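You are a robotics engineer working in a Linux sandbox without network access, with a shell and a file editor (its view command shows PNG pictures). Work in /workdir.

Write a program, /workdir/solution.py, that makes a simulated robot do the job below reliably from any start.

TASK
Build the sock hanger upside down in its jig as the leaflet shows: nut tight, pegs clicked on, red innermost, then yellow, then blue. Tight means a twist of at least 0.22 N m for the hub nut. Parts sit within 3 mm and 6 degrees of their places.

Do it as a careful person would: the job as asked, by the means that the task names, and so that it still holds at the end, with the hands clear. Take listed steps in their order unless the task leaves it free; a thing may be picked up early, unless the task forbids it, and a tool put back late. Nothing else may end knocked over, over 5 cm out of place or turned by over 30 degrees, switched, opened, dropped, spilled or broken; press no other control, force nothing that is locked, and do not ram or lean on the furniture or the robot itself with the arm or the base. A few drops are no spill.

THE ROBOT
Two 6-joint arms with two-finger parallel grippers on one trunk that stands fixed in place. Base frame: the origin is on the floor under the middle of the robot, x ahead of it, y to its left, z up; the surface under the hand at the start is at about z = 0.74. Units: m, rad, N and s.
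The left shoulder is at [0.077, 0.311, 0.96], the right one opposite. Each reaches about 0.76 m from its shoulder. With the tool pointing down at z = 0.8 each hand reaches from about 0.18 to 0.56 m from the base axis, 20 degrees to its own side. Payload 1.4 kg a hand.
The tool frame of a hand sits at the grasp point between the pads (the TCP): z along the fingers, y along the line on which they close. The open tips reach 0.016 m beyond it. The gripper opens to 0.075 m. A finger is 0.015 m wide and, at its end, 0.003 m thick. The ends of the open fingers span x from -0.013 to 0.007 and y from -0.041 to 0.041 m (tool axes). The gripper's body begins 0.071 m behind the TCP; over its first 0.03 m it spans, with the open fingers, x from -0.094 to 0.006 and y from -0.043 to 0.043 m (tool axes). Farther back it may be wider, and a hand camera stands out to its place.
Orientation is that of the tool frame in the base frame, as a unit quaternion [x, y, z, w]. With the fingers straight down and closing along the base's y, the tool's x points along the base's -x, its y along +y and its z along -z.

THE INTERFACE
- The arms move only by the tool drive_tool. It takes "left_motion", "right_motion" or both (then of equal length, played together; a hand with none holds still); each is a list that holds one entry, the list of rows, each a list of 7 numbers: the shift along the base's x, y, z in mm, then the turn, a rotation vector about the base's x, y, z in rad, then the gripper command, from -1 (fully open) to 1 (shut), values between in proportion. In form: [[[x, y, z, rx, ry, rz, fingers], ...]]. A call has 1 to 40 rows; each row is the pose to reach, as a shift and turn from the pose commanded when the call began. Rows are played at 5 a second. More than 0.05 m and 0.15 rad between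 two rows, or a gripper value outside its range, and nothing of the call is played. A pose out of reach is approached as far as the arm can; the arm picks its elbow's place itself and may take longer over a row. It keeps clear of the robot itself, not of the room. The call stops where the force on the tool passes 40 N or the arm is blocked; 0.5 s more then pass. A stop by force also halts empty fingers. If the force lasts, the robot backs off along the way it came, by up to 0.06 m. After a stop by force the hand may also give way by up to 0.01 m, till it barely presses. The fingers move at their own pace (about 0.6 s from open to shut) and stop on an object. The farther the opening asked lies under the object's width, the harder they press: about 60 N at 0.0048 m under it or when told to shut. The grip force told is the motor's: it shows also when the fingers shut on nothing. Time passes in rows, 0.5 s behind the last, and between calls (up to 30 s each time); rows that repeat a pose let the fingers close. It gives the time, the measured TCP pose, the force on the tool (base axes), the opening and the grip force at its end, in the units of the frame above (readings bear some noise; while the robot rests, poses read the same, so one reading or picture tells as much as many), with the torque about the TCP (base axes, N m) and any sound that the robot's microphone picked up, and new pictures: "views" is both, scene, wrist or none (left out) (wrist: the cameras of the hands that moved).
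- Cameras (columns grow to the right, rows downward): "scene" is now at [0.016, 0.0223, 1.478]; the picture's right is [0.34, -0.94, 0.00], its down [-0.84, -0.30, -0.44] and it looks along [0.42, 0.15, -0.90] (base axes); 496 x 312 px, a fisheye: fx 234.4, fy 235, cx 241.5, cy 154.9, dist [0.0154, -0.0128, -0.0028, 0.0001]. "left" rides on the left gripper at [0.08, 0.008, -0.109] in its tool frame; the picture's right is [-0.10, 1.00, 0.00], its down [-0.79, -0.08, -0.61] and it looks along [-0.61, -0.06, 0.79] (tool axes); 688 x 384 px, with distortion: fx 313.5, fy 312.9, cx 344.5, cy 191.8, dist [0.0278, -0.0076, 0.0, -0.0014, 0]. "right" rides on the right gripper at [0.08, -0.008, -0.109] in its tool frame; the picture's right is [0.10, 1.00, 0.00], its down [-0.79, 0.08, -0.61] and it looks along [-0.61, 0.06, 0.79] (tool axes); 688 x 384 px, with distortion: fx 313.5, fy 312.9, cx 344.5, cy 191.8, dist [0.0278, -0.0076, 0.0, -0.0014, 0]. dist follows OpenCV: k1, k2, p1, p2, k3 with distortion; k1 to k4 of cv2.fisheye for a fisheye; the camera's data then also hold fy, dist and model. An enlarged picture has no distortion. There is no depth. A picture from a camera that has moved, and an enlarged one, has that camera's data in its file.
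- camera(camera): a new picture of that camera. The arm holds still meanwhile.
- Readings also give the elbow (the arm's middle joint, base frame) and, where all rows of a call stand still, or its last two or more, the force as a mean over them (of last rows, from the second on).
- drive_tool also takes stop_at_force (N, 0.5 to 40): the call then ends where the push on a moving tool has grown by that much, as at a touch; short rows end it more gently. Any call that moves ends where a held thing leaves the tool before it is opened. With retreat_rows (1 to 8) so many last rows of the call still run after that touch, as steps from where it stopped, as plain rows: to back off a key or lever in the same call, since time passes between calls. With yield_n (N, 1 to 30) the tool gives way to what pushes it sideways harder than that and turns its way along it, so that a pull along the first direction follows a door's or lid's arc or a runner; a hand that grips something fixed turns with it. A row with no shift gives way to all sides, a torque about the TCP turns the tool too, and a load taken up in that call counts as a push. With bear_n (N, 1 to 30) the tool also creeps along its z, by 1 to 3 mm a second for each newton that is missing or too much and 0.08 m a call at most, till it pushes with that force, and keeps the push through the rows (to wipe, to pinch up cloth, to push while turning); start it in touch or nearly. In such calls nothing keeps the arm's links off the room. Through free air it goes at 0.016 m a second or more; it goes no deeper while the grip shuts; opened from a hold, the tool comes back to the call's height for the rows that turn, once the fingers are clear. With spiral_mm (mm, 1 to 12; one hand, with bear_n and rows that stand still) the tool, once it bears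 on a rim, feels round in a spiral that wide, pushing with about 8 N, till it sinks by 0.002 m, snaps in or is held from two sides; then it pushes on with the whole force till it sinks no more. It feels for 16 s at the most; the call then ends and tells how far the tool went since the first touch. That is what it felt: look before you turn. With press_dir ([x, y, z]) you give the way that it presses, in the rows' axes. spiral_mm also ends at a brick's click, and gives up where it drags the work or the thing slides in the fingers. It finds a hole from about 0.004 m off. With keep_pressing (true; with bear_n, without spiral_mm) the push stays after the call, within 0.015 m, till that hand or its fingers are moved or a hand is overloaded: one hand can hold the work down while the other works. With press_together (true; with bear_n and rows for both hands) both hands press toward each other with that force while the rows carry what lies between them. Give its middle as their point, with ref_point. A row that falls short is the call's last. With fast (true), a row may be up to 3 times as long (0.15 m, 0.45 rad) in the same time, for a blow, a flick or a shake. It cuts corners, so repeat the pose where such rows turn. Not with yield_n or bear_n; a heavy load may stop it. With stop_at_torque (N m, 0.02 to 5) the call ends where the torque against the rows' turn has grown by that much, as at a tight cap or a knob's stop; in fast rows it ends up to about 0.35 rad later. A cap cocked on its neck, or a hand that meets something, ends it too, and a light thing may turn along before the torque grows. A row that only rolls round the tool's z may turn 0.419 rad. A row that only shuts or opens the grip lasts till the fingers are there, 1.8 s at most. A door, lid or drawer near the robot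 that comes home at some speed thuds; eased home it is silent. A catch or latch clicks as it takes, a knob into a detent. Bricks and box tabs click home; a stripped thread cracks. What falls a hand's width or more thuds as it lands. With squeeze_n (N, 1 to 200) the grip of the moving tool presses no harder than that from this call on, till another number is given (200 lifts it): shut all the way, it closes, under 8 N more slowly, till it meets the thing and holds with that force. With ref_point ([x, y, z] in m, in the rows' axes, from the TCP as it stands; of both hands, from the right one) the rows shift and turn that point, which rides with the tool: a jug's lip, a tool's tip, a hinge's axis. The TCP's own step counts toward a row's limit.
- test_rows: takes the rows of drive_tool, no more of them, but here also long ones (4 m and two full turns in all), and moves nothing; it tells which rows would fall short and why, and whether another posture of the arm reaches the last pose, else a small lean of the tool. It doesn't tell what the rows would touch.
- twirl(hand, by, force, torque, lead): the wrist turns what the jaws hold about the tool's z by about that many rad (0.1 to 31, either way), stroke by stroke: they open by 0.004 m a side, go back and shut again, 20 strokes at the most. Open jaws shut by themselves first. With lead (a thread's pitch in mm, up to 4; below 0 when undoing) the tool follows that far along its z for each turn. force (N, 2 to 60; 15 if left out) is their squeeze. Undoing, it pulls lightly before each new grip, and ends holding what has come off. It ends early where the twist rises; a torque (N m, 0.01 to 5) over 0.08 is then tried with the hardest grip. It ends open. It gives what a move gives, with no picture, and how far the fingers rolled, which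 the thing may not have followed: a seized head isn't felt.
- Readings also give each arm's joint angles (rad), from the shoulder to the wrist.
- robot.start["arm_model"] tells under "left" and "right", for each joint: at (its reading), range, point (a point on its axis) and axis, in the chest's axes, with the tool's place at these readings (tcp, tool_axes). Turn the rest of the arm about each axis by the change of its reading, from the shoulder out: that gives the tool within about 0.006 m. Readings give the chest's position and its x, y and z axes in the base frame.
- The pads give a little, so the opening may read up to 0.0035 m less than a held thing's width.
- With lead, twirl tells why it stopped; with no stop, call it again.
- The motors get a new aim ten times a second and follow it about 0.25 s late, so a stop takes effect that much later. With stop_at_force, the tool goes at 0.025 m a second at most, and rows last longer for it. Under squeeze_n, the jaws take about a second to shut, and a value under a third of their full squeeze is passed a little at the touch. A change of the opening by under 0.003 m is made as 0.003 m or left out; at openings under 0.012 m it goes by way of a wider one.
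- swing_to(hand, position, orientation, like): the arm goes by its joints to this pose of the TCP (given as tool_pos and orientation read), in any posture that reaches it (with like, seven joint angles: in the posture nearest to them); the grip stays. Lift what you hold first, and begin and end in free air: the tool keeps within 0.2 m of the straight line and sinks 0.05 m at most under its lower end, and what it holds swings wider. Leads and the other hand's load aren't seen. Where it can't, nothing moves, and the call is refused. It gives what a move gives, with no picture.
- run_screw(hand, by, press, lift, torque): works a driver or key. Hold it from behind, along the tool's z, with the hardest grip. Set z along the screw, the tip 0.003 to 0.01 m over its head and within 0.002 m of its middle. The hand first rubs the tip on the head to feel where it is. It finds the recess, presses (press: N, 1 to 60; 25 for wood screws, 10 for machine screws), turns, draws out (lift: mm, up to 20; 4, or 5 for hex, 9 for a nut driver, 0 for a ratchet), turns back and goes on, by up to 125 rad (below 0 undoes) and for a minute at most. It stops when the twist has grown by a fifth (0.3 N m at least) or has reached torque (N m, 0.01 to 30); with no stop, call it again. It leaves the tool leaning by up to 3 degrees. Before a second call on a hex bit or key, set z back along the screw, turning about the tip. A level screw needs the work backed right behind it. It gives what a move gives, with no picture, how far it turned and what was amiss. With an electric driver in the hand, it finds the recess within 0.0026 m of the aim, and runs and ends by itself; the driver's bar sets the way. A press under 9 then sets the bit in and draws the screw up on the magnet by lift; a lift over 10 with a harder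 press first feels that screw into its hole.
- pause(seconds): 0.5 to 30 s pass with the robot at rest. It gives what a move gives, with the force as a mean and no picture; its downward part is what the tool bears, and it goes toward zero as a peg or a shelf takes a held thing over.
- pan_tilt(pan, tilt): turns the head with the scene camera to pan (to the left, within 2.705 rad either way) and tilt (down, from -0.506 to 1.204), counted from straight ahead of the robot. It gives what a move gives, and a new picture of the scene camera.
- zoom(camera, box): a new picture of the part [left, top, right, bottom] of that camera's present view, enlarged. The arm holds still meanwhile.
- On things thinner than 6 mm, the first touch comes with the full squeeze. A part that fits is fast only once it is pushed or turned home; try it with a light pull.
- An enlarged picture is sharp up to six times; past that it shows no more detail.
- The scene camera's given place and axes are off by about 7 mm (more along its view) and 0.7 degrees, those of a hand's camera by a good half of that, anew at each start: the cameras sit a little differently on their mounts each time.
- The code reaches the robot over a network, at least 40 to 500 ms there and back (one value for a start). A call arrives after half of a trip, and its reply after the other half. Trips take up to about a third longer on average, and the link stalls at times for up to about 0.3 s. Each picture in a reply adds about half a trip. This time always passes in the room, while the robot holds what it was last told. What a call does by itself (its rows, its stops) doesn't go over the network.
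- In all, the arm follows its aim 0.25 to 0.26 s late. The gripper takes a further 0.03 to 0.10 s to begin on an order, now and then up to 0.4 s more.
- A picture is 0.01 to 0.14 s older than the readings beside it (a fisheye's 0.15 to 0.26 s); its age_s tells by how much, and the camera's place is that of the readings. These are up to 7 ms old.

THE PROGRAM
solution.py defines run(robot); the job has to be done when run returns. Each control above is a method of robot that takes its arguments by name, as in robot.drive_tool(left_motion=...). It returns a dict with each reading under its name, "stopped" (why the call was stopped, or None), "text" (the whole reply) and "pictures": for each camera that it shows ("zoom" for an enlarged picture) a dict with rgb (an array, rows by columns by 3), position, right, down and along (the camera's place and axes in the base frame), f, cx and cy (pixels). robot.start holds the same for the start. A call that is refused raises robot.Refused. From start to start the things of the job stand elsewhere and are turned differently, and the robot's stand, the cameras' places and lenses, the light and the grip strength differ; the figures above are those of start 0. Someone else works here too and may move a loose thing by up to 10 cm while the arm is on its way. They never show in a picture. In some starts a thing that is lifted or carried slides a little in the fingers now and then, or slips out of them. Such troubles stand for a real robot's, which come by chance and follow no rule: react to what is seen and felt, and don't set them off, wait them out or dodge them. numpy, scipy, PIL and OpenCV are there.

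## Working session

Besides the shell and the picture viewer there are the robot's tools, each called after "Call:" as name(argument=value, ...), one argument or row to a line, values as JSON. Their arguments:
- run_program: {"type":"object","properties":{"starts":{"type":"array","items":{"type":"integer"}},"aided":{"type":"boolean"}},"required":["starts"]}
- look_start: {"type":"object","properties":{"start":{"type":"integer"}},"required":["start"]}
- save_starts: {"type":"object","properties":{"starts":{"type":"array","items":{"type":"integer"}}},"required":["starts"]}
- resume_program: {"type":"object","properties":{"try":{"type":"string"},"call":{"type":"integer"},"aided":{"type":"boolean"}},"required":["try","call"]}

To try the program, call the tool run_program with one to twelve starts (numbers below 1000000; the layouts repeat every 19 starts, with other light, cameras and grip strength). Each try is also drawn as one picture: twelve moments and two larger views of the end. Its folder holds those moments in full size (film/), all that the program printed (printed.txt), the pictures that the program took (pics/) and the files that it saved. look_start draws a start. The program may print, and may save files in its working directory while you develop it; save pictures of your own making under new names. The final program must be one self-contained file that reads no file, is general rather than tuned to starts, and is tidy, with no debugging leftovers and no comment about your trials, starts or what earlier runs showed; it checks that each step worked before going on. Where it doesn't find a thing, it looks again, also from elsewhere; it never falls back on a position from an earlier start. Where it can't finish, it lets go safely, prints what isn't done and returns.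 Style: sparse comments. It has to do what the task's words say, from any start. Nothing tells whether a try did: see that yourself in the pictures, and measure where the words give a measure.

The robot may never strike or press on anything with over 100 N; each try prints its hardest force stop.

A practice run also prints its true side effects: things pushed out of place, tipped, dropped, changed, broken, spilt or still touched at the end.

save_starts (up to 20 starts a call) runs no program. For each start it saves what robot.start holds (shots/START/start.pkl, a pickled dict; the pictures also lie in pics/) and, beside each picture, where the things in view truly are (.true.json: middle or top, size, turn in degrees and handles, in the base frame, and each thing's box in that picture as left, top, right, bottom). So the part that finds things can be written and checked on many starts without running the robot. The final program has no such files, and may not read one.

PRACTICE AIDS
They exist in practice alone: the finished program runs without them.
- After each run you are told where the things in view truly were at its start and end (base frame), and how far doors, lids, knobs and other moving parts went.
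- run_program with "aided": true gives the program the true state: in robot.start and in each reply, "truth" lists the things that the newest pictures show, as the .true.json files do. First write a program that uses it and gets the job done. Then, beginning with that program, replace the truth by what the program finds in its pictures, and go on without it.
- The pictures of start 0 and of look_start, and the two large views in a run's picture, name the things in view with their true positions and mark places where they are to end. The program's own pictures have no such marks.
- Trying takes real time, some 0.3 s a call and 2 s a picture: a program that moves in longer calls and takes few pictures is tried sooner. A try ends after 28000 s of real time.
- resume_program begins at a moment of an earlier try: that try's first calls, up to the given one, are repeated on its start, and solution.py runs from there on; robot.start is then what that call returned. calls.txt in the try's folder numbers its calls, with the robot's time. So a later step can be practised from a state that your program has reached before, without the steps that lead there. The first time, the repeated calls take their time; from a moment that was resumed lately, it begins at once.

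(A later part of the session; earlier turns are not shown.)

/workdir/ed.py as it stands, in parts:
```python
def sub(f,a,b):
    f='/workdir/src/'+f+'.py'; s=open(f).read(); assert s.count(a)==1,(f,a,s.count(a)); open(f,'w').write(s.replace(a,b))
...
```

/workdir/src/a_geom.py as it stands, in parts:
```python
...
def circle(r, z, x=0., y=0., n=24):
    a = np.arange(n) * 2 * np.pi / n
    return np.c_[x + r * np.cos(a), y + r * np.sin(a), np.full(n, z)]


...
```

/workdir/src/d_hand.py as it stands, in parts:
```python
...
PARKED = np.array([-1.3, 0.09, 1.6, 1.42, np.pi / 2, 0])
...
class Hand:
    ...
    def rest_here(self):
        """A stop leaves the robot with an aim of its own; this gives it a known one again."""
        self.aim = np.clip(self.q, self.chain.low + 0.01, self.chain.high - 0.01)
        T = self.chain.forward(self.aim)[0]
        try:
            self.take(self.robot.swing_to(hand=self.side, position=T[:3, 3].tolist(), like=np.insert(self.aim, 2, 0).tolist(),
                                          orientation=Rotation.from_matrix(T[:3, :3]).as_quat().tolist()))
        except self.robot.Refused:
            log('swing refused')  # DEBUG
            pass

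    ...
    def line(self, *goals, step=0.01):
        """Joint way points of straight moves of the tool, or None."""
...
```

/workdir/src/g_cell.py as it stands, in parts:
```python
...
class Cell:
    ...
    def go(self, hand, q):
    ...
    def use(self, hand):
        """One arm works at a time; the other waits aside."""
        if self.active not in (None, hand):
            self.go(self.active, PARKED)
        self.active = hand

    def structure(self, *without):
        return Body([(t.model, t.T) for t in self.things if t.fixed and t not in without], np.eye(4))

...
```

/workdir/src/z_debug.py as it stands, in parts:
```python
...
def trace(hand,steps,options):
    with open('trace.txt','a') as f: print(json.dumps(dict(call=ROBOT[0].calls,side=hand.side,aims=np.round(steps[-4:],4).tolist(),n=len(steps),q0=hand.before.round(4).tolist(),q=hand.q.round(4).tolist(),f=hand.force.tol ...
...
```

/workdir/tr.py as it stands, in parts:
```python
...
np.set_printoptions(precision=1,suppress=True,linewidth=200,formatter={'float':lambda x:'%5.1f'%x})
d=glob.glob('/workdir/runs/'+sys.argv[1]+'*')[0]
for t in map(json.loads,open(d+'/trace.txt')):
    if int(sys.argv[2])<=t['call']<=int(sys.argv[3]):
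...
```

```bash
cd /workdir && grep -E "aim|sunk|pressed|MISSED|MOUNT|heard|STOP" runs/027_start16/log.txt | cut -c1-170 | sed -n 1,150p
```

```text
[34/12] MOUNT hook left from [270.71 149.99] to [382.76 -90.2 ] costs 1.6 0.5 at [ 1.83 -6.83 28.07] tilt 45
[49/16]   aim [ 5.43 -0.66 14.1  -0.53  0.72  0.02] -> [-0.56 -1.69 -0.22 -0.08  0.04  0.16] 2
[56/18]   aim [ 0.3  -1.57  3.43  0.05 -0.06  0.52] -> [ 0.1  -0.2  -1.74  0.25 -0.32  0.  ] 5
[57/18]   sunk [-0.38 -0.56 62.33  0.35 -0.71  0.08] [-5.3  2.7  1.9]
[58/18]   pressed 2 [ 1.84 -0.96 51.29 -0.13 -0.85  0.05] [10.5 -4.9 -1.3]
[59/18]   pressed 3 [ 1.23 -0.63  0.15 -0.21 -0.26  0.06] [-1.8  1.5  5.7]
[64/20] MOUNT hub left from [253.45 -95.12] to [382.09 -89.55] costs 0.7 0.1 at [-4.07  4.07 19.96] tilt 30
[78/25]   aim [-9.78 -1.06 33.63  0.52 -0.07 -0.44] -> [-1.12 -0.25 -0.24  0.08  0.25  0.22] 0
[81/27]   aim [-1.02 -0.94  2.03 -0.01  0.06  0.13] -> [-0.33  0.09 -1.98  0.44  0.34  0.1 ] 1
[82/27]   sunk [-1.44 -0.11 23.24  0.32  1.14 -0.03] [-4.7  4.9  0.2]
[83/27]   pressed 2 [-5.86 -0.6  15.59  0.14  1.6  -0.08] [ 7.1 -6.9  0.9]
[84/27]   pressed 3 [-1.81 -0.36 -1.32  0.2   0.42 -0.09] [ 3.7 -2.8  9.3]
[89/29] MOUNT arm left from [517.49 130.26] to [ 439.97 -157.28] costs 0.3 0.3 at [-42.97   0.    20.01] tilt 23
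[103/33]   aim [-7.92 -0.42 29.68 -0.17 -0.08 -0.62] -> [-0.46  0.14 -1.13 -0.11  0.14 -0.03] 3
[115/35]   aim [-0.55  0.21  0.87 -0.27  0.21 -0.07] -> [-2.02 -0.68 -0.67 -0.57  0.61 -0.13] 10
[116/35]   sunk [-2.45 -0.85  8.39 -0.54  1.11 -0.  ] [ 1.7 -2.2  4.2]
[117/35]   pressed 2 [ 0.9   0.74  0.93 -0.08  0.33  0.19] [  9.8 -11.    1.9]
[118/35]   pressed 3 [ 1.31 -0.08  1.07 -0.16 -0.47  0.13] [  9.7 -10.9   4.9]
[123/37] MOUNT arm left from [413.33 295.18] to [322.88 -20.86] costs 0.4 0.2 at [-34.64   0.    20.56] tilt 15
[134/41]   aim [10.77  0.4  24.85  0.12 -0.25 -0.2 ] -> [-0.17 -0.12  0.21 -0.06  0.17 -0.1 ] 0
[138/43]   aim [ 0.33 -0.24  2.18 -0.07  0.13  0.03] -> [-0.26 -0.36  0.89 -0.03  0.06  0.07] 2
[139/43]   sunk [ 0.94 -0.42  6.97 -0.1  -1.03  0.05] [-4.3  4.3  1.1]
[140/43]   pressed 2 [ 2.52 -0.42  1.46 -0.07 -0.6  -0.01] [ 5.9 -8.3  2. ]
[141/43]   pressed 3 [ 2.49  0.08  0.24 -0.07 -0.54 -0.05] [ 3.  -3.6  5.5]
[146/45] MOUNT arm right from [ 238.77 -492.98] to [450.24 -31.81] costs 0.3 0.2 at [-41.36   0.    20.56] tilt 15
[160/49]   aim [-12.66   0.45  24.85  -0.22  -0.16   0.52] -> [ 0.06 -0.47  0.59  0.13 -0.15 -0.12] 0
[163/51]   aim [-0.61 -0.09  2.98  0.25  0.26 -0.03] -> [ 0.   -0.1   1.55  0.31  0.33 -0.08] 1
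[164/51]   sunk [ 0.68 -0.07 10.15  0.29  0.92 -0.07] [-5.  -3.1  2.4]
[165/51]   pressed 2 [ 0.84  0.34 11.84  0.15 -0.28 -0.06] [7.4 5.2 6. ]
[165/51]   MISSED
[170/53]   aim [-11.95   0.47  19.16   0.33   1.72  -0.22] -> [-0.27  0.19  0.47  0.1   0.04 -0.13] 0
[173/55]   aim [-0.5  -0.38  2.7   0.22  0.16 -0.08] -> [ 0.08 -0.39 -0.03  0.34  0.48 -0.09] 1
[174/55]   sunk [-0.55 -0.86  6.46  0.32  1.37 -0.17] [-3.9 -2.3  2. ]
[175/55]   pressed 2 [ 0.79 -0.76  2.34  0.2   0.08 -0.14] [10.1  6.9  2.2]
[176/55]   pressed 3 [ 0.64 -0.1   1.7   0.15 -0.19 -0.07] [3.  1.8 4.8]
[181/57] MOUNT arm right from [ 384.58 -510.2 ] to [ 313.51 -148.9 ] costs 0.2 0.2 at [-36.3    0.    20.89] tilt 8
[192/61]   aim [ 9.63 -2.78 23.23 -0.07 -0.3   0.21] -> [-0.79 -1.42 -1.23  0.   -0.11  0.29] 0
[195/63]   aim [-0.39 -1.11  1.04  0.09 -0.1   0.08] -> [-0.13  0.3   1.1   0.44 -0.17 -0.14] 1
[196/63]   sunk [ 1.11  0.53  8.2   0.31 -1.61  0.05] [-2.2 -1.3  1.3]
[197/63]   pressed 2 [ 1.62 -0.47  1.17  0.16 -0.47 -0.03] [7.  5.  0.7]
[198/63]   pressed 3 [-1.01 -1.02  0.08 -0.    0.09  0.01] [1.1 1.3 3. ]
[203/65] MOUNT nut right from [ 231.64 -341.42] to [382.14 -89.53] costs 0.3 1.9 at [-0.    1.31 23.41] tilt 8
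[217/70]   aim [ -0.88 -17.24  37.04  -0.24   0.14  -0.44] -> [-1.1  -0.61 -1.25  0.1   0.05  0.5 ] 0
[223/72]   aim [-0.87  1.09  0.41 -0.04  0.15  0.42] -> [-0.23  0.25  0.15 -0.19 -0.   -0.28] 4
[224/72]   sunk [ 0.14  0.03 10.81  0.   -0.82 -0.28] [-1.9 -1.2  2. ]
[225/72]   pressed 2 [ 0.13 -0.17  7.85 -0.08 -0.05 -0.26] [7.1 4.3 4.1]
[309/80] STOP stopped in row 13 (right hand): the torque grew by the amount asked; the commanded pose is now the measured one []
[331/84] MOUNT red peg right from [ 395.92 -329.45] to [ 427.8  -142.67] costs 0.4 0.2 at [-0.    2.07 62.73] tilt 15
[341/87]   aim [ 0.23  6.24 12.68 -0.38  0.8  -0.21] -> [-0.73 -1.2   2.56 -0.38  0.37 -0.08] 0
[345/89]   aim [-0.65 -0.61  4.83 -0.46  0.72  0.14] -> [-0.46 -0.43  0.32  0.12  0.32 -0.38] 2
[346/89]   sunk [-0.61  0.05  8.03  0.96  0.13 -0.3 ] [-2.6 -1.5  2.6]
[347/89]   pressed 7 [-0.48  0.6   4.97 -0.1   0.4   0.92] [7.1 3.6 9.2]
[348/89]     TEXT drive_tool ['heard: snap']
[348/89]   pressed 14 [-0.2   1.56 -1.31  0.32  0.24  0.29] [ 0.6 -0.1 18. ]
[351/89] MOUNT red peg right from [ 340.69 -297.78] to [335.16 -35.78] costs 0.4 0.2 at [-0.    2.07 62.73] tilt 15
[361/92]   aim [-1.96  8.49 10.37  0.23 -0.32  0.37] -> [-0.21 -0.75  0.77 -0.26 -0.05 -0.13] 0
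[364/94]   aim [ 0.14  0.3   2.85 -0.39 -0.3  -0.24] -> [-0.39  0.48  1.81 -0.23  0.01  0.28] 1
[365/94]   sunk [-0.78  0.79  7.76  0.92  0.05  0.27] [-3.7 -3.2  0.9]
[366/94]   pressed 7 [-0.37  0.64  4.93  0.01 -0.02 -0.28] [5.  4.7 9.2]
[367/94]     TEXT drive_tool ['heard: snap']
[367/94]   pressed 14 [-0.61  1.33 -1.1   0.32  0.03 -0.16] [ 1.7  0.6 18.5]
[370/94] MOUNT red peg left from [421.9  195.21] to [ 328.92 -134.05] costs 0.5 0.2 at [-0.    3.06 62.39] tilt 23
[386/97]   aim [-5.14  6.23 12.88  0.36  0.17 -0.54] -> [-1.09  0.8   4.7  -0.12 -0.64 -0.19] 0
[399/99]   aim [-0.48  0.8   7.36 -0.5  -0.65  0.  ] -> [ 0.06 -0.9  -0.08  1.17 -0.91 -0.26] 10
[400/99]   sunk [-0.18 -2.62  7.44  1.6  -0.94 -0.41] [-5.8 12.3 -1.4]
[401/99]   pressed 7 [ 0.2  -2.43  7.42 -0.29 -0.22  0.16] [ 6.  -8.3 10.6]
[401/99]   MISSED
[406/101]   aim [ 2.12  3.55 21.07 -0.75 -0.12  0.26] -> [ 0.24  0.06  0.01  0.32 -0.2   0.03] 0
[408/103]   aim [ 0.49  0.23  1.72  0.33 -0.02  0.17] -> [ 0.49  0.23  1.72  0.33 -0.02  0.17] 0
[409/103]   sunk [-0.17 -1.59  7.91  0.99 -0.24  0.15] [-4.7  8.6  0.1]
[410/103]   pressed 7 [-0.48  0.3   6.24  0.31  0.04  0.18] [ 5.9 -8.1 10.4]
[410/103]   MISSED
[412/103]   aim [-1.09  1.43  5.94  0.26 -0.01  0.13] -> [-0.87 -1.19  0.44  0.07 -0.25 -0.23] 0
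[424/105]   aim [-0.55 -1.27  2.36  0.14 -0.19 -0.07] -> [-0.43 -0.21  3.06  1.37 -0.33  0.67] 10
[425/105]   sunk [ 0.28 -2.8   8.04  2.27 -0.63  0.63] [-7.9 14.6 -1.8]
[426/105]   pressed 7 [-0.43 -2.11  8.01 -0.35 -0.07 -0.01] [ 5.3 -8.3 10.3]
[426/105]   MISSED
[430/105]   aim [-0.52 -0.94  5.26  0.12 -0.23  0.25] -> [-0.25 -0.85  5.69  0.11 -0.46 -0.22] 2
[443/107]   aim [ 0.46 -0.64  8.09  0.18 -0.38 -0.07] -> [-0.44 -2.43  6.92  0.3  -0.43 -0.13] 10
[456/109]   aim [ 0.07 -2.4   7.51  0.25 -0.4  -0.03] -> [-0.32 -1.23  3.66  0.92 -0.54 -0.12] 10
[464/111]   aim [ 0.05 -1.52  4.56  0.76 -0.46 -0.08] -> [-0.05 -0.31 -1.66  1.02 -0.72 -0.37] 6
[465/111]   sunk [-0.06 -2.22  8.81  1.18 -0.64 -0.52] [-3.3  8.7  1.3]
[466/111]   pressed 7 [-0.86 -1.6   8.15 -0.24 -0.01  0.11] [ 2.7 -2.1  7.9]
[466/111]   MISSED
[468/111]   aim [ 0.56 -2.54  8.85 -0.46 -0.24  0.24] -> [ 0.53 -0.35 -1.46  0.52 -0.31  0.18] 0
[480/113]   aim [ 0.9  -0.22  0.18  0.61 -0.33  0.2 ] -> [-0.42 -0.5   3.37  1.15 -0.23  0.19] 10
[481/113]   sunk [-1.04 -0.88  7.49  2.27 -0.54  0.19] [-7.7 14.2 -1.5]
[482/113]   pressed 7 [-0.37  0.54  6.28  0.2  -0.33 -0.14] [ 5.2 -8.   9.7]
[482/113]   MISSED
[484/113]   aim [ 1.02  1.65 15.37 -0.74 -0.13  0.04] -> [ 0.96  0.91 -3.54  0.81 -0.38  0.05] 0
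[496/115]   aim [ 1.4   0.34 -0.86  0.69 -0.33  0.12] -> [-0.32 -0.62 -1.16  1.39 -0.08  0.43] 10
[497/115]   sunk [-2.37 -3.59  8.33  1.55 -0.18  0.46] [-5.7  9.2  0.4]
[498/115]   pressed 7 [-2.02 -2.76  8.13 -0.45  0.07  0.01] [ 5.2 -9.3  9.6]
[498/115]   MISSED
[500/115]   aim [-0.96  1.38  4.89  0.01  0.01  0.12] -> [-0.5  -0.34  5.18 -0.3  -0.22 -0.27] 0
[513/117]   aim [-0.81 -0.21  7.82 -0.31 -0.13 -0.25] -> [ 0.42  1.32 -0.42  1.69 -0.57  0.58] 10
[514/117]   sunk [-0.89 -2.43  8.32  1.98 -0.76  0.52] [-4.   8.3  0.6]
[515/117]   pressed 7 [-0.2  -2.1   8.01 -0.3  -0.2  -0.4 ] [ 5.3 -9.6 10.7]
[515/117]   MISSED
[527/117]   aim [-2.02  1.86  5.19  0.01 -0.54 -0.37] -> [-0.53 -2.7   8.62 -0.   -0.98  0.71] 10
[540/119]   aim [ 0.1  -1.74 12.05  0.04 -0.92  0.81] -> [-0.7  -0.94  2.48  1.07 -0.99  0.44] 10
[552/121]   aim [-1.01 -1.65  3.69  0.92 -0.92  0.44] -> [-1.56 -1.9  -1.14  1.5  -0.36  0.17] 10
[553/121]   sunk [-0.88 -6.16  8.71  1.67 -0.41  0.08] [-7.6 12.  -0.8]
[554/121]   pressed 7 [-0.82 -5.36  8.6  -1.05  0.03  0.13] [ 5.6 -8.9  9.4]
[554/121]   MISSED
[556/121]   aim [-2.18 -4.87 17.72 -1.91  0.15  0.16] -> [-0.66 -0.06  4.9  -0.33 -0.32 -0.13] 0
[569/123]   aim [ 0.23 -0.04  7.11 -0.25 -0.32 -0.06] -> [ 0.21 -3.81  2.07  0.5  -0.67  0.38] 10
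[570/123]   sunk [ 1.9  -5.14  8.62  0.99 -0.89  0.35] [-3.9  7.9  0.2]
[571/123]   pressed 7 [ 0.87 -4.45  8.33 -0.71 -0.27  0.21] [ 2.5 -4.8  7.5]
[571/123]   MISSED
[576/123]   aim [ 2.72 -5.35 12.77 -1.31 -0.28  0.49] -> [ 0.49 -0.34  2.24  1.09 -0.14 -0.07] 3
[588/125]   aim [ 1.26 -0.48  4.24  1.13 -0.12  0.06] -> [-0.12  0.01  4.26  1.14  0.16  0.28] 10
[589/125]   sunk [-1.17  0.34  7.29  2.31 -0.13  0.34] [-6.6 13.2 -2.1]
[590/125]   pressed 7 [-0.34  1.13  4.26  0.61 -0.09 -0.12] [ 5.2 -9.   9.4]
[591/125]     TEXT drive_tool ['heard: snap']
[591/125]   pressed 14 [-0.66  2.44 -2.23  0.81  0.03 -0.02] [ 2.9 -4.5 12.7]
[594/125] MOUNT red peg left from [427.08 107.43] to [433.93 -45.08] costs 0.5 0.2 at [-0.    3.06 62.39] tilt 23
[606/128]   aim [-1.64  4.88 14.73 -0.06 -0.95  0.26] -> [-1.47  1.02 -4.16  1.26 -0.33  0.21] 3
[611/130]   aim [-2.47  1.45 -1.94  1.04 -0.56  0.05] -> [ 0.03 -0.47  0.89  0.42 -0.32 -0.06] 3
[613/132]   aim [ 0.24 -0.05  1.41  0.38 -0.36 -0.15] -> [ 0.24 -0.05  1.41  0.38 -0.36 -0.15] 0
[614/132]   sunk [-0.18 -0.18  7.06  1.47 -0.24 -0.33] [-10.9  10.   -1.8]
[615/132]   pressed 7 [-0.74 -0.03  6.52  0.11 -0.23 -0.15] [ 7.  -5.4  9.1]
[615/132]   MISSED
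[620/134]   aim [-1.72  3.78 14.43  0.02 -0.2  -0.12] -> [-0.99 -0.51  4.78 -0.15 -0.26 -0.14] 0
[633/136]   aim [-1.18 -0.35  6.92 -0.18 -0.23 -0.16] -> [-0.03  0.06  2.38  1.21 -0.34  0.65] 10
[634/136]   sunk [-0.02 -1.02  7.89  2.09 -0.35  0.48] [-10.2   9.8  -2. ]
[635/136]   pressed 7 [ 1.14  0.39  6.72  0.39 -0.49 -0.16] [ 6.5 -8.1  9.2]
[635/136]   MISSED
[639/136]   aim [-0.74 -1.89 11.92 -0.97 -0.82 -0.07] -> [ 0.81  1.04 -0.87  1.15 -0.85  0.76] 2
[651/138]   aim [ 1.23  1.46  1.29  1.24 -0.89  0.82] -> [-1.76 -0.11  5.83  0.92 -0.12 -0.06] 10
[652/138]   sunk [-1.1  -2.07  8.59  1.97  0.02 -0.17] [-10.1   9.7  -1.3]
[653/138]   pressed 7 [ 0.24 -1.47  8.24 -0.1  -0.13 -0.07] [ 6.5 -7.8 10.1]
[653/138]   MISSED
[657/138]   aim [-1.72 -0.27  6.04  0.07 -0.26 -0.11] -> [ 1.22  0.96  3.04  0.81 -0.94  0.45] 2
[670/140]   aim [ 2.01  1.37  5.66  0.8  -0.9   0.57] -> [ 0.43 -2.29  4.11  0.96 -0.59  0.51] 10
[682/142]   aim [ 0.5  -2.07  4.48  0.97 -0.67  0.63] -> [-0.08 -2.08  5.4   0.51 -0.45  0.78] 10
[688/144]   aim [ 0.65 -1.61  5.88  0.5  -0.43  0.8 ] -> [ 0.27  0.13  1.42  0.62 -0.61  0.44] 3
[689/144]   sunk [ 1.5  -0.41  8.84  1.23 -0.6   0.24] [-10.2  10.4  -1.4]
[690/144]   pressed 7 [-0.59  0.72  6.93  0.15 -0.32  0.05] [ 8.1 -7.4 10.2]
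[690/144]   MISSED
[692/144]   aim [ 0.09  0.87  6.8  -0.26 -0.48  0.2 ] -> [-0.56 -0.09  0.33  0.31 -0.14  0.08] 0
[704/146]   aim [-1.01  0.09  2.8   0.39 -0.26 -0.05] -> [ 0.06  0.73 -1.36  1.44 -0.47  0.55] 10
[705/146]   sunk [-0.15  1.17  6.92  1.89 -0.5   0.41] [-11.   10.3  -1.1]
[706/146]   pressed 7 [ 0.19  1.36  4.93  0.28 -0.47 -0.13] [ 4.6 -4.4  7.6]
[707/146]     TEXT drive_tool ['heard: snap']
[707/146]   pressed 14 [-1.08  2.06 -2.69  0.45 -0.43 -0.29] [ 4.2 -3.6 16.9]
[710/146] MOUNT yellow peg left from [377.68 193.42] to [470.34 -14.22] costs 0.3 0.4 at [-0.    3.06 62.39] tilt 23
[727/149]   aim [ 0.18  3.01 14.39 -0.04 -1.18  0.07] -> [ 1.06  0.74  1.02  0.67 -0.92  0.34] 2
[739/151]   aim [ 1.84  1.55  3.35  0.32 -0.92  0.53] -> [ 0.43 -0.5  -0.67  1.38 -0.45  0.5 ] 10
[740/151]   sunk [ 0.33 -0.4   7.03  1.93 -0.42  0.37] [-10.    8.2  -1.5]
```

```bash
cd /workdir && cat > drift.py <<'E'
import json,sys,glob,numpy as np
import matplotlib; matplotlib.use('Agg')
import matplotlib.pyplot as plt
runs=sys.argv[1:]
fig,ax=plt.subplots(6,2*len(runs),figsize=(7*len(runs),10),squeeze=False)
for r,run in enumerate(runs):
    d=glob.glob('/workdir/runs/'+run+'*')[0]
    T=list(map(json.loads,open(d+'/trace.txt')))
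    for s,side in enumerate(('left','right')):
        for t in T:
            if t['side']!=side or t['by'] not in('follow','align') or len(t['aims'])<3: continue
            A=np.array(t['aims']); q0=np.array(t['q0']); q=np.array(t['q'])
            way=np.sign(np.round(A[-2]-A[-1],3))
            for j in range(6):
                if way[j] and (q-q0)[j]*way[j]>0.004:
                    ax[j,2*r+s].plot(t['call'],(A[-2]-q)[j]*1e3,'r.' if way[j]>0 else 'b.',ms=3)
        for j in range(6): ax[j,2*r+s].set_ylim(-50,50); ax[j,2*r+s].grid()
        ax[0,2*r+s].set_title(run+side)
plt.tight_layout(); plt.savefig('v/a.png',dpi=80)
E
python3 drift.py 027_start14 027_start16 2>&1 | tail -3
```

```text
    import matplotlib; matplotlib.use('Agg')
    ^^^^^^^^^^^^^^^^^
ModuleNotFoundError: No module named 'matplotlib'
```

```bash
cd /workdir && cat > drift.py <<'E'
import json,sys,glob,numpy as np,cv2
runs=sys.argv[1:]
W,H=400,140
im=np.full((6*H,2*len(runs)*W,3),255,np.uint8)
for r,run in enumerate(runs):
    d=glob.glob('/workdir/runs/'+run+'*')[0]
    T=list(map(json.loads,open(d+'/trace.txt')))
    c0,c1=T[0]['call'],T[-1]['call']
    for s,side in enumerate(('left','right')):
        x0=(2*r+s)*W
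        for j in range(6):
            for v in (-40,-20,0,20,40): cv2.line(im,(x0+5,int(j*H+H/2-v*1.3)),(x0+W-5,int(j*H+H/2-v*1.3)),(210,210,210) if v else (120,120,120))
        for c in range(0,c1,100):
            if c>=c0: x=int(x0+5+(c-c0)/(c1-c0)*(W-10)); cv2.line(im,(x,0),(x,6*H),(225,225,225))
        cv2.putText(im,run+side,(x0+5,12),0,.45,(0,0,0))
        for t in T:
            if t['side']!=side or t['by'] not in('follow','align') or len(t['aims'])<3: continue
            A=np.array(t['aims']); q0=np.array(t['q0']); q=np.array(t['q'])
            way=np.sign(np.round(A[-2]-A[-1],3))
            for j in range(6):
                if way[j] and (q-q0)[j]*way[j]>0.004:
                    cv2.circle(im,(int(x0+5+(t['call']-c0)/(c1-c0)*(W-10)),int(j*H+H/2-np.clip((A[-2]-q)[j]*1e3,-52,52)*1.3)),1,(0,0,255) if way[j]>0 else (255,0,0),-1)
cv2.imwrite('v/a.png',im)
E
python3 drift.py 027_start14 027_start16 2>&1 | tail -3
```

```text
(no output)
```

View /workdir/v/a.png

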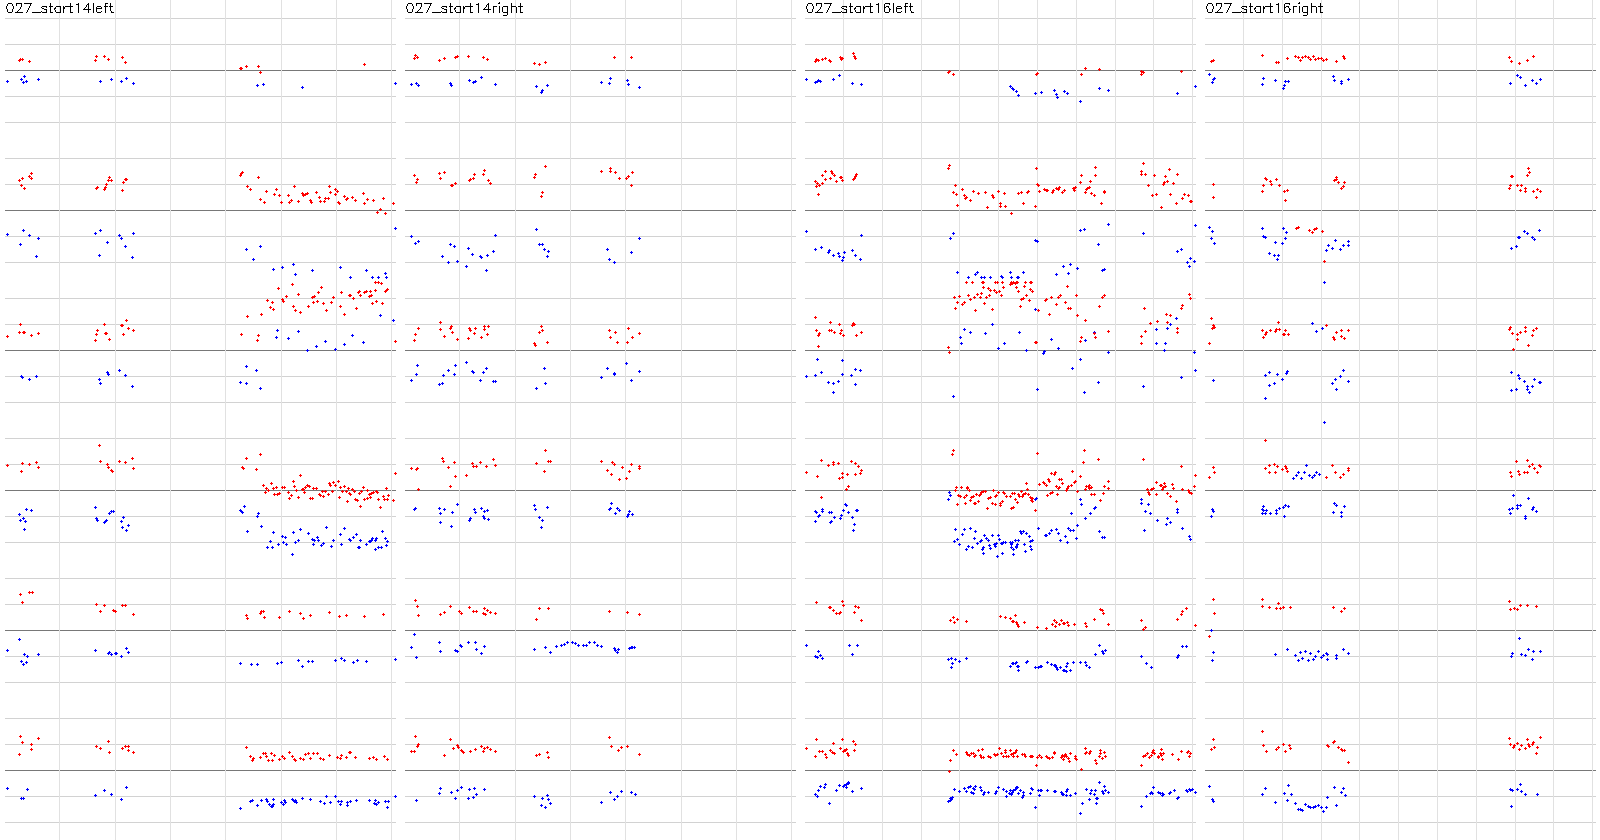

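```bash
cd /workdir && cat ed.py && python3 - <<'E'
from ed import *
sub('g_cell','''            self.go(self.active, PARKED)
        self.active = hand
''','''            self.go(self.active, PARKED)
        if hand not in (None, self.active):
            hand.rest_here()
        self.active = hand
''')
sub('d_hand','"""A stop leaves the robot with an aim of its own; this gives it a known one again."""','"""A stop of either arm leaves both with aims of their own; this gives one a known aim again."""')
E
ls runs/027_start13 runs/027_start13/pics | head -60; cat feas.py
```

```text
def sub(f,a,b):
    f='/workdir/src/'+f+'.py'; s=open(f).read(); assert s.count(a)==1,(f,a,s.count(a)); open(f,'w').write(s.replace(a,b))
def between(f,a,b,new):
    f='/workdir/src/'+f+'.py'; s=open(f).read(); i=s.index(a); j=s.index(b,i) if b else len(s); open(f,'w').write(s[:i]+new+s[j:])
runs/027_start13:
calls.txt
d
end.jpg
film
film.png
log.txt
npics
pics
printed.txt
solution.py
state_103.pkl
state_126.pkl
state_158.pkl
state_181.pkl
state_187.pkl
state_192.pkl
state_197.pkl
state_202.pkl
state_207.pkl
state_212.pkl
state_217.pkl
state_222.pkl
state_227.pkl
state_232.pkl
state_34.pkl
state_57.pkl
state_78.pkl
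state_end.pkl
survey_187.jpg
survey_192.jpg
survey_197.jpg
survey_202.jpg
survey_207.jpg
survey_212.jpg
survey_217.jpg
survey_222.jpg
survey_227.jpg
survey_232.jpg
trace.txt

runs/027_start13/pics:
000_left.json
000_left.png
000_right.json
000_right.png
000_scene.json
000_scene.png
002_zoom.json
002_zoom.png
004_zoom.json
004_zoom.png
010_zoom.json
010_zoom.png
012_zoom.json
012_zoom.png
016_scene.json
016_scene.png
017_zoom.json
017_zoom.png
"""Dry run of the planner with an ideal robot (no vision)."""
from dev import *
import dev,traceback
np.set_printoptions(precision=1)
V='-v' in sys.argv
def dry(d):
    c,_=offline(d); out=[]; rows=[0]
    def lg(*a):
        if V: print(*a)
        if a[0]=='MOUNT': out.append(f"{a[1][0]}:{a[2][0]}{a[-1]}")
        if a[0] in('DETOUR','TROUBLE'): out.append('<'+' '.join(map(str,a))+'>')
    dev.log=lg; dev.truth=lambda *a:''; dev.save=lambda *a:0; c.robot.calls=0; c.robot.Refused=KeyError
    def play(s,aims,**o):
        rows[0]+=len(aims)+4; s.before=s.q; s.aim=aims[-1]; s.q=np.clip(aims[-1],s.chain.low,s.chain.high)
        s.opening=(1-s.grip)/2*FULL_OPEN if s.grip<1 else s.w; s.reply={'text':'snap'}
    Hand.play=play; Hand.pressing=lambda s,*a:np.zeros(6)
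    for h in c.hands: h.lead[:]=0
    def look(hand,subjects,movers,close=None,rough=False):
        for b in subjects: b.match,b.seen,b.post=1,100,b.cov*.1
    c.look=look; c.find_loose=lambda *a:0; c.survey_again=lambda:c.use(None)
    pick=c.pick
    def pk(h,t,g): h.w=g.width; pick(h,t,g)
    c.pick=pk
    def sd(hand,nut,yaw,span):
        nut.T=c.on_stem(TOP_LEVEL,0); c.arc(hand,nut,(yaw,yaw-span)); out.append(f'span{span/DEG:.0f}')
    c.screw_down=sd
    return c,out,rows
if __name__=='__main__':
  print({k:len(GRASPS[m]) for k,m in dict(hook=HOOK,hub=HUB,nut=NUT,arm=ARM,peg=PEG).items()})
  for d in sys.argv[1:]:
    if d=='-v': continue
    t0=time.time(); c,out,rows=dry(d)
    try:
        for n in PARTS: c.mount_all(n)
    except Trouble as e: out.append('FAILED '+str(e))
    print(d[9:],' '.join(out)[:700],'sim',rows[0]//5,'cpu',round(time.time()-t0),flush=True)
```

```bash
cd /workdir && python3 -c "
import cv2
a=cv2.imread('runs/027_start13/pics/016_scene.png'); cv2.imwrite('v/a.jpg',cv2.resize(a,None,fx=2.6,fy=2.6,interpolation=cv2.INTER_CUBIC))"; cat dev.py | head -70; ls runs/*/survey.pkl | tr '\n' ' '
```

```text
import json,glob,pickle,sys,time
import os
os.environ.setdefault('OPENBLAS_NUM_THREADS','1')
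for _f in sorted(glob.glob('/workdir/src/[a-y]_*.py')): exec(compile(open(_f).read(),_f,'exec'))
np.set_printoptions(precision=4, suppress=True, linewidth=170)
log=print
def show(*a): pass
def mmdeg(v): return np.round(np.array(v)/np.repeat([MM,DEG],3),2)
def load(f):
    d=json.load(open(f[:-4]+'.json')); d['rgb']=cv2.imread(f)[:,:,::-1]; p=Picture(d); p.name=f.split('/')[-1][:-4]; return p
def visible(pic,model,T,others=()):
    eye=inv(T)[:3,3]; i=model.outline(eye)
    Xc=apply(T,model.X[i]); uv=pic.project(Xc)
    ok=pic.holds(uv,3)&(Xc[:,2]>.02); i=i[ok]
    if len(i): i=i[~model.hides(eye,model.X[i])]
    for m,To in others:
        if len(i): i=i[~m.hides(inv(To)[:3,3],apply(inv(To)@T,model.X[i]))]
    return i
def draw(pic,items,scale=1,col=(0,0,255)):
    im=cv2.resize(pic.rgb[:,:,::-1],None,fx=scale,fy=scale,interpolation=cv2.INTER_CUBIC).copy()
    for k,(m,T) in enumerate(items):
        i=visible(pic,m,T,[x for j,x in enumerate(items) if j!=k])
        if not len(i): continue
        d=m.tangent[i]*m.length[i,None]*.3
        a=(pic.project(apply(T,m.X[i]-d))+.5)*scale-.5; b=(pic.project(apply(T,m.X[i]+d))+.5)*scale-.5
        for p,q in zip(a,b): cv2.line(im,tuple((p*16).astype(int)),tuple((q*16).astype(int)),col,1,cv2.LINE_AA,4)
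    cv2.putText(im,getattr(pic,'name',''),(3,14),0,.45,(0,255,255),1)
    return im
def tile(ims,out,cols=2):
    h=max(i.shape[0] for i in ims); w=max(i.shape[1] for i in ims); rows=(len(ims)+cols-1)//cols
    M=np.zeros((rows*h,cols*w,3),np.uint8)
    for k,i in enumerate(ims):
        r,c=divmod(k,cols); M[r*h:r*h+i.shape[0],c*w:c*w+i.shape[1]]=i
    cv2.imwrite(out,M)
def shapefit(build,P,free,groups,reaches=(12,8,6,4,3,3,3),prior=3.0,mask=None,step=2.5,verbose=True,anchor=None):
    """groups: list of [T_model_in_cam,[pics]]"""
    P=dict(P); P0=dict(P); G0=anchor and [g[2] for g in groups]
    for reach in reaches:
        cache={}
        def get(pic):
            ex=getattr(pic,'extra',{}); key=str(ex)
            if key not in cache:
                M=Model(*build({**P,**ex}),step=step); dC=[]
                for k in free:
                    s,r=build({**P,**ex,k:P[k]+.01}); dC.append((np.vstack(list(s)+[x[0] for x in r])*MM-M.corners)/.01)
                cache[key]=M,dC
            return cache[key]
        n=len(free); N=n+6*len(groups); Js=[];rs=[];ws=[];gs=[]
        for g,(T,pics,*_) in enumerate(groups):
            for pic in pics:
                M,dC=get(pic); i=visible(pic,M,T)
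                if getattr(pic,'sil',0) and len(i): i=silhouette(pic,M,T,i)
                if len(i)<5: continue
                X=M.X[i]; uv=pic.project(apply(T,X))
                tn=pic.project(apply(T,X+1e-4*M.tangent[i]))-uv; fs=np.linalg.norm(tn,axis=1)/1e-4
                nr=unit(tn)[:,::-1]*[-1,1]
                rr=max(3,int(reach*min(1,pic.f[0]/700)**.5))
                off,w=pic.nearest_edges(uv,nr,rr)
                w=w*np.minimum(1,fs*M.length[i]/6)
                if mask is not None: w=w*mask(pic,uv)
                G=np.stack([((pic.project(apply(T,X+1e-5*e))-uv)*nr).sum(1)/1e-5 for e in np.eye(3)],1)
                J=np.zeros((len(i),N)); a,b,t=[x[i] for x in M.ends]
                for k in range(n): J[:,k]=(G*(dC[k][a]*(1-t[:,None])+dC[k][b]*t[:,None])).sum(1)
                J[:,n+6*g:n+6*g+3]=G; J[:,n+6*g+3:n+6*g+6]=np.cross(X,G)
                Js.append(J);rs.append(off);ws.append(w);gs.append(np.full(len(i),g))
        J=np.vstack(Js);r=np.concatenate(rs);w=np.concatenate(ws);gs=np.concatenate(gs)
        lam=np.r_[np.full(n,1/prior**2),np.tile([1/.01**2]*3+[1/.1**2]*3,len(groups))]*4
        x0=np.r_[[P0[k]-P[k] for k in free],np.zeros(N-n)]; x=np.zeros(N)
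        if anchor:
            lam[n:]=np.tile([1/anchor[0]**2]*3+[1/anchor[1]**2]*3,len(groups))*4; x0[n:]=np.concatenate([untwist(inv(g[0])@T0) for g,T0 in zip(groups,G0)])
runs/011_start15/survey.pkl runs/011_start20/survey.pkl runs/012_start1/survey.pkl runs/013_start2/survey.pkl runs/013_start3/survey.pkl runs/013_start4/survey.pkl runs/014_start0/survey.pkl runs/014_start10/survey.pkl runs/014_start5/survey.pkl runs/014_start6/survey.pkl runs/014_start7/survey.pkl runs/014_start8/survey.pkl runs/014_start9/survey.pkl runs/015_start11/survey.pkl runs/015_start12/survey.pkl 
```

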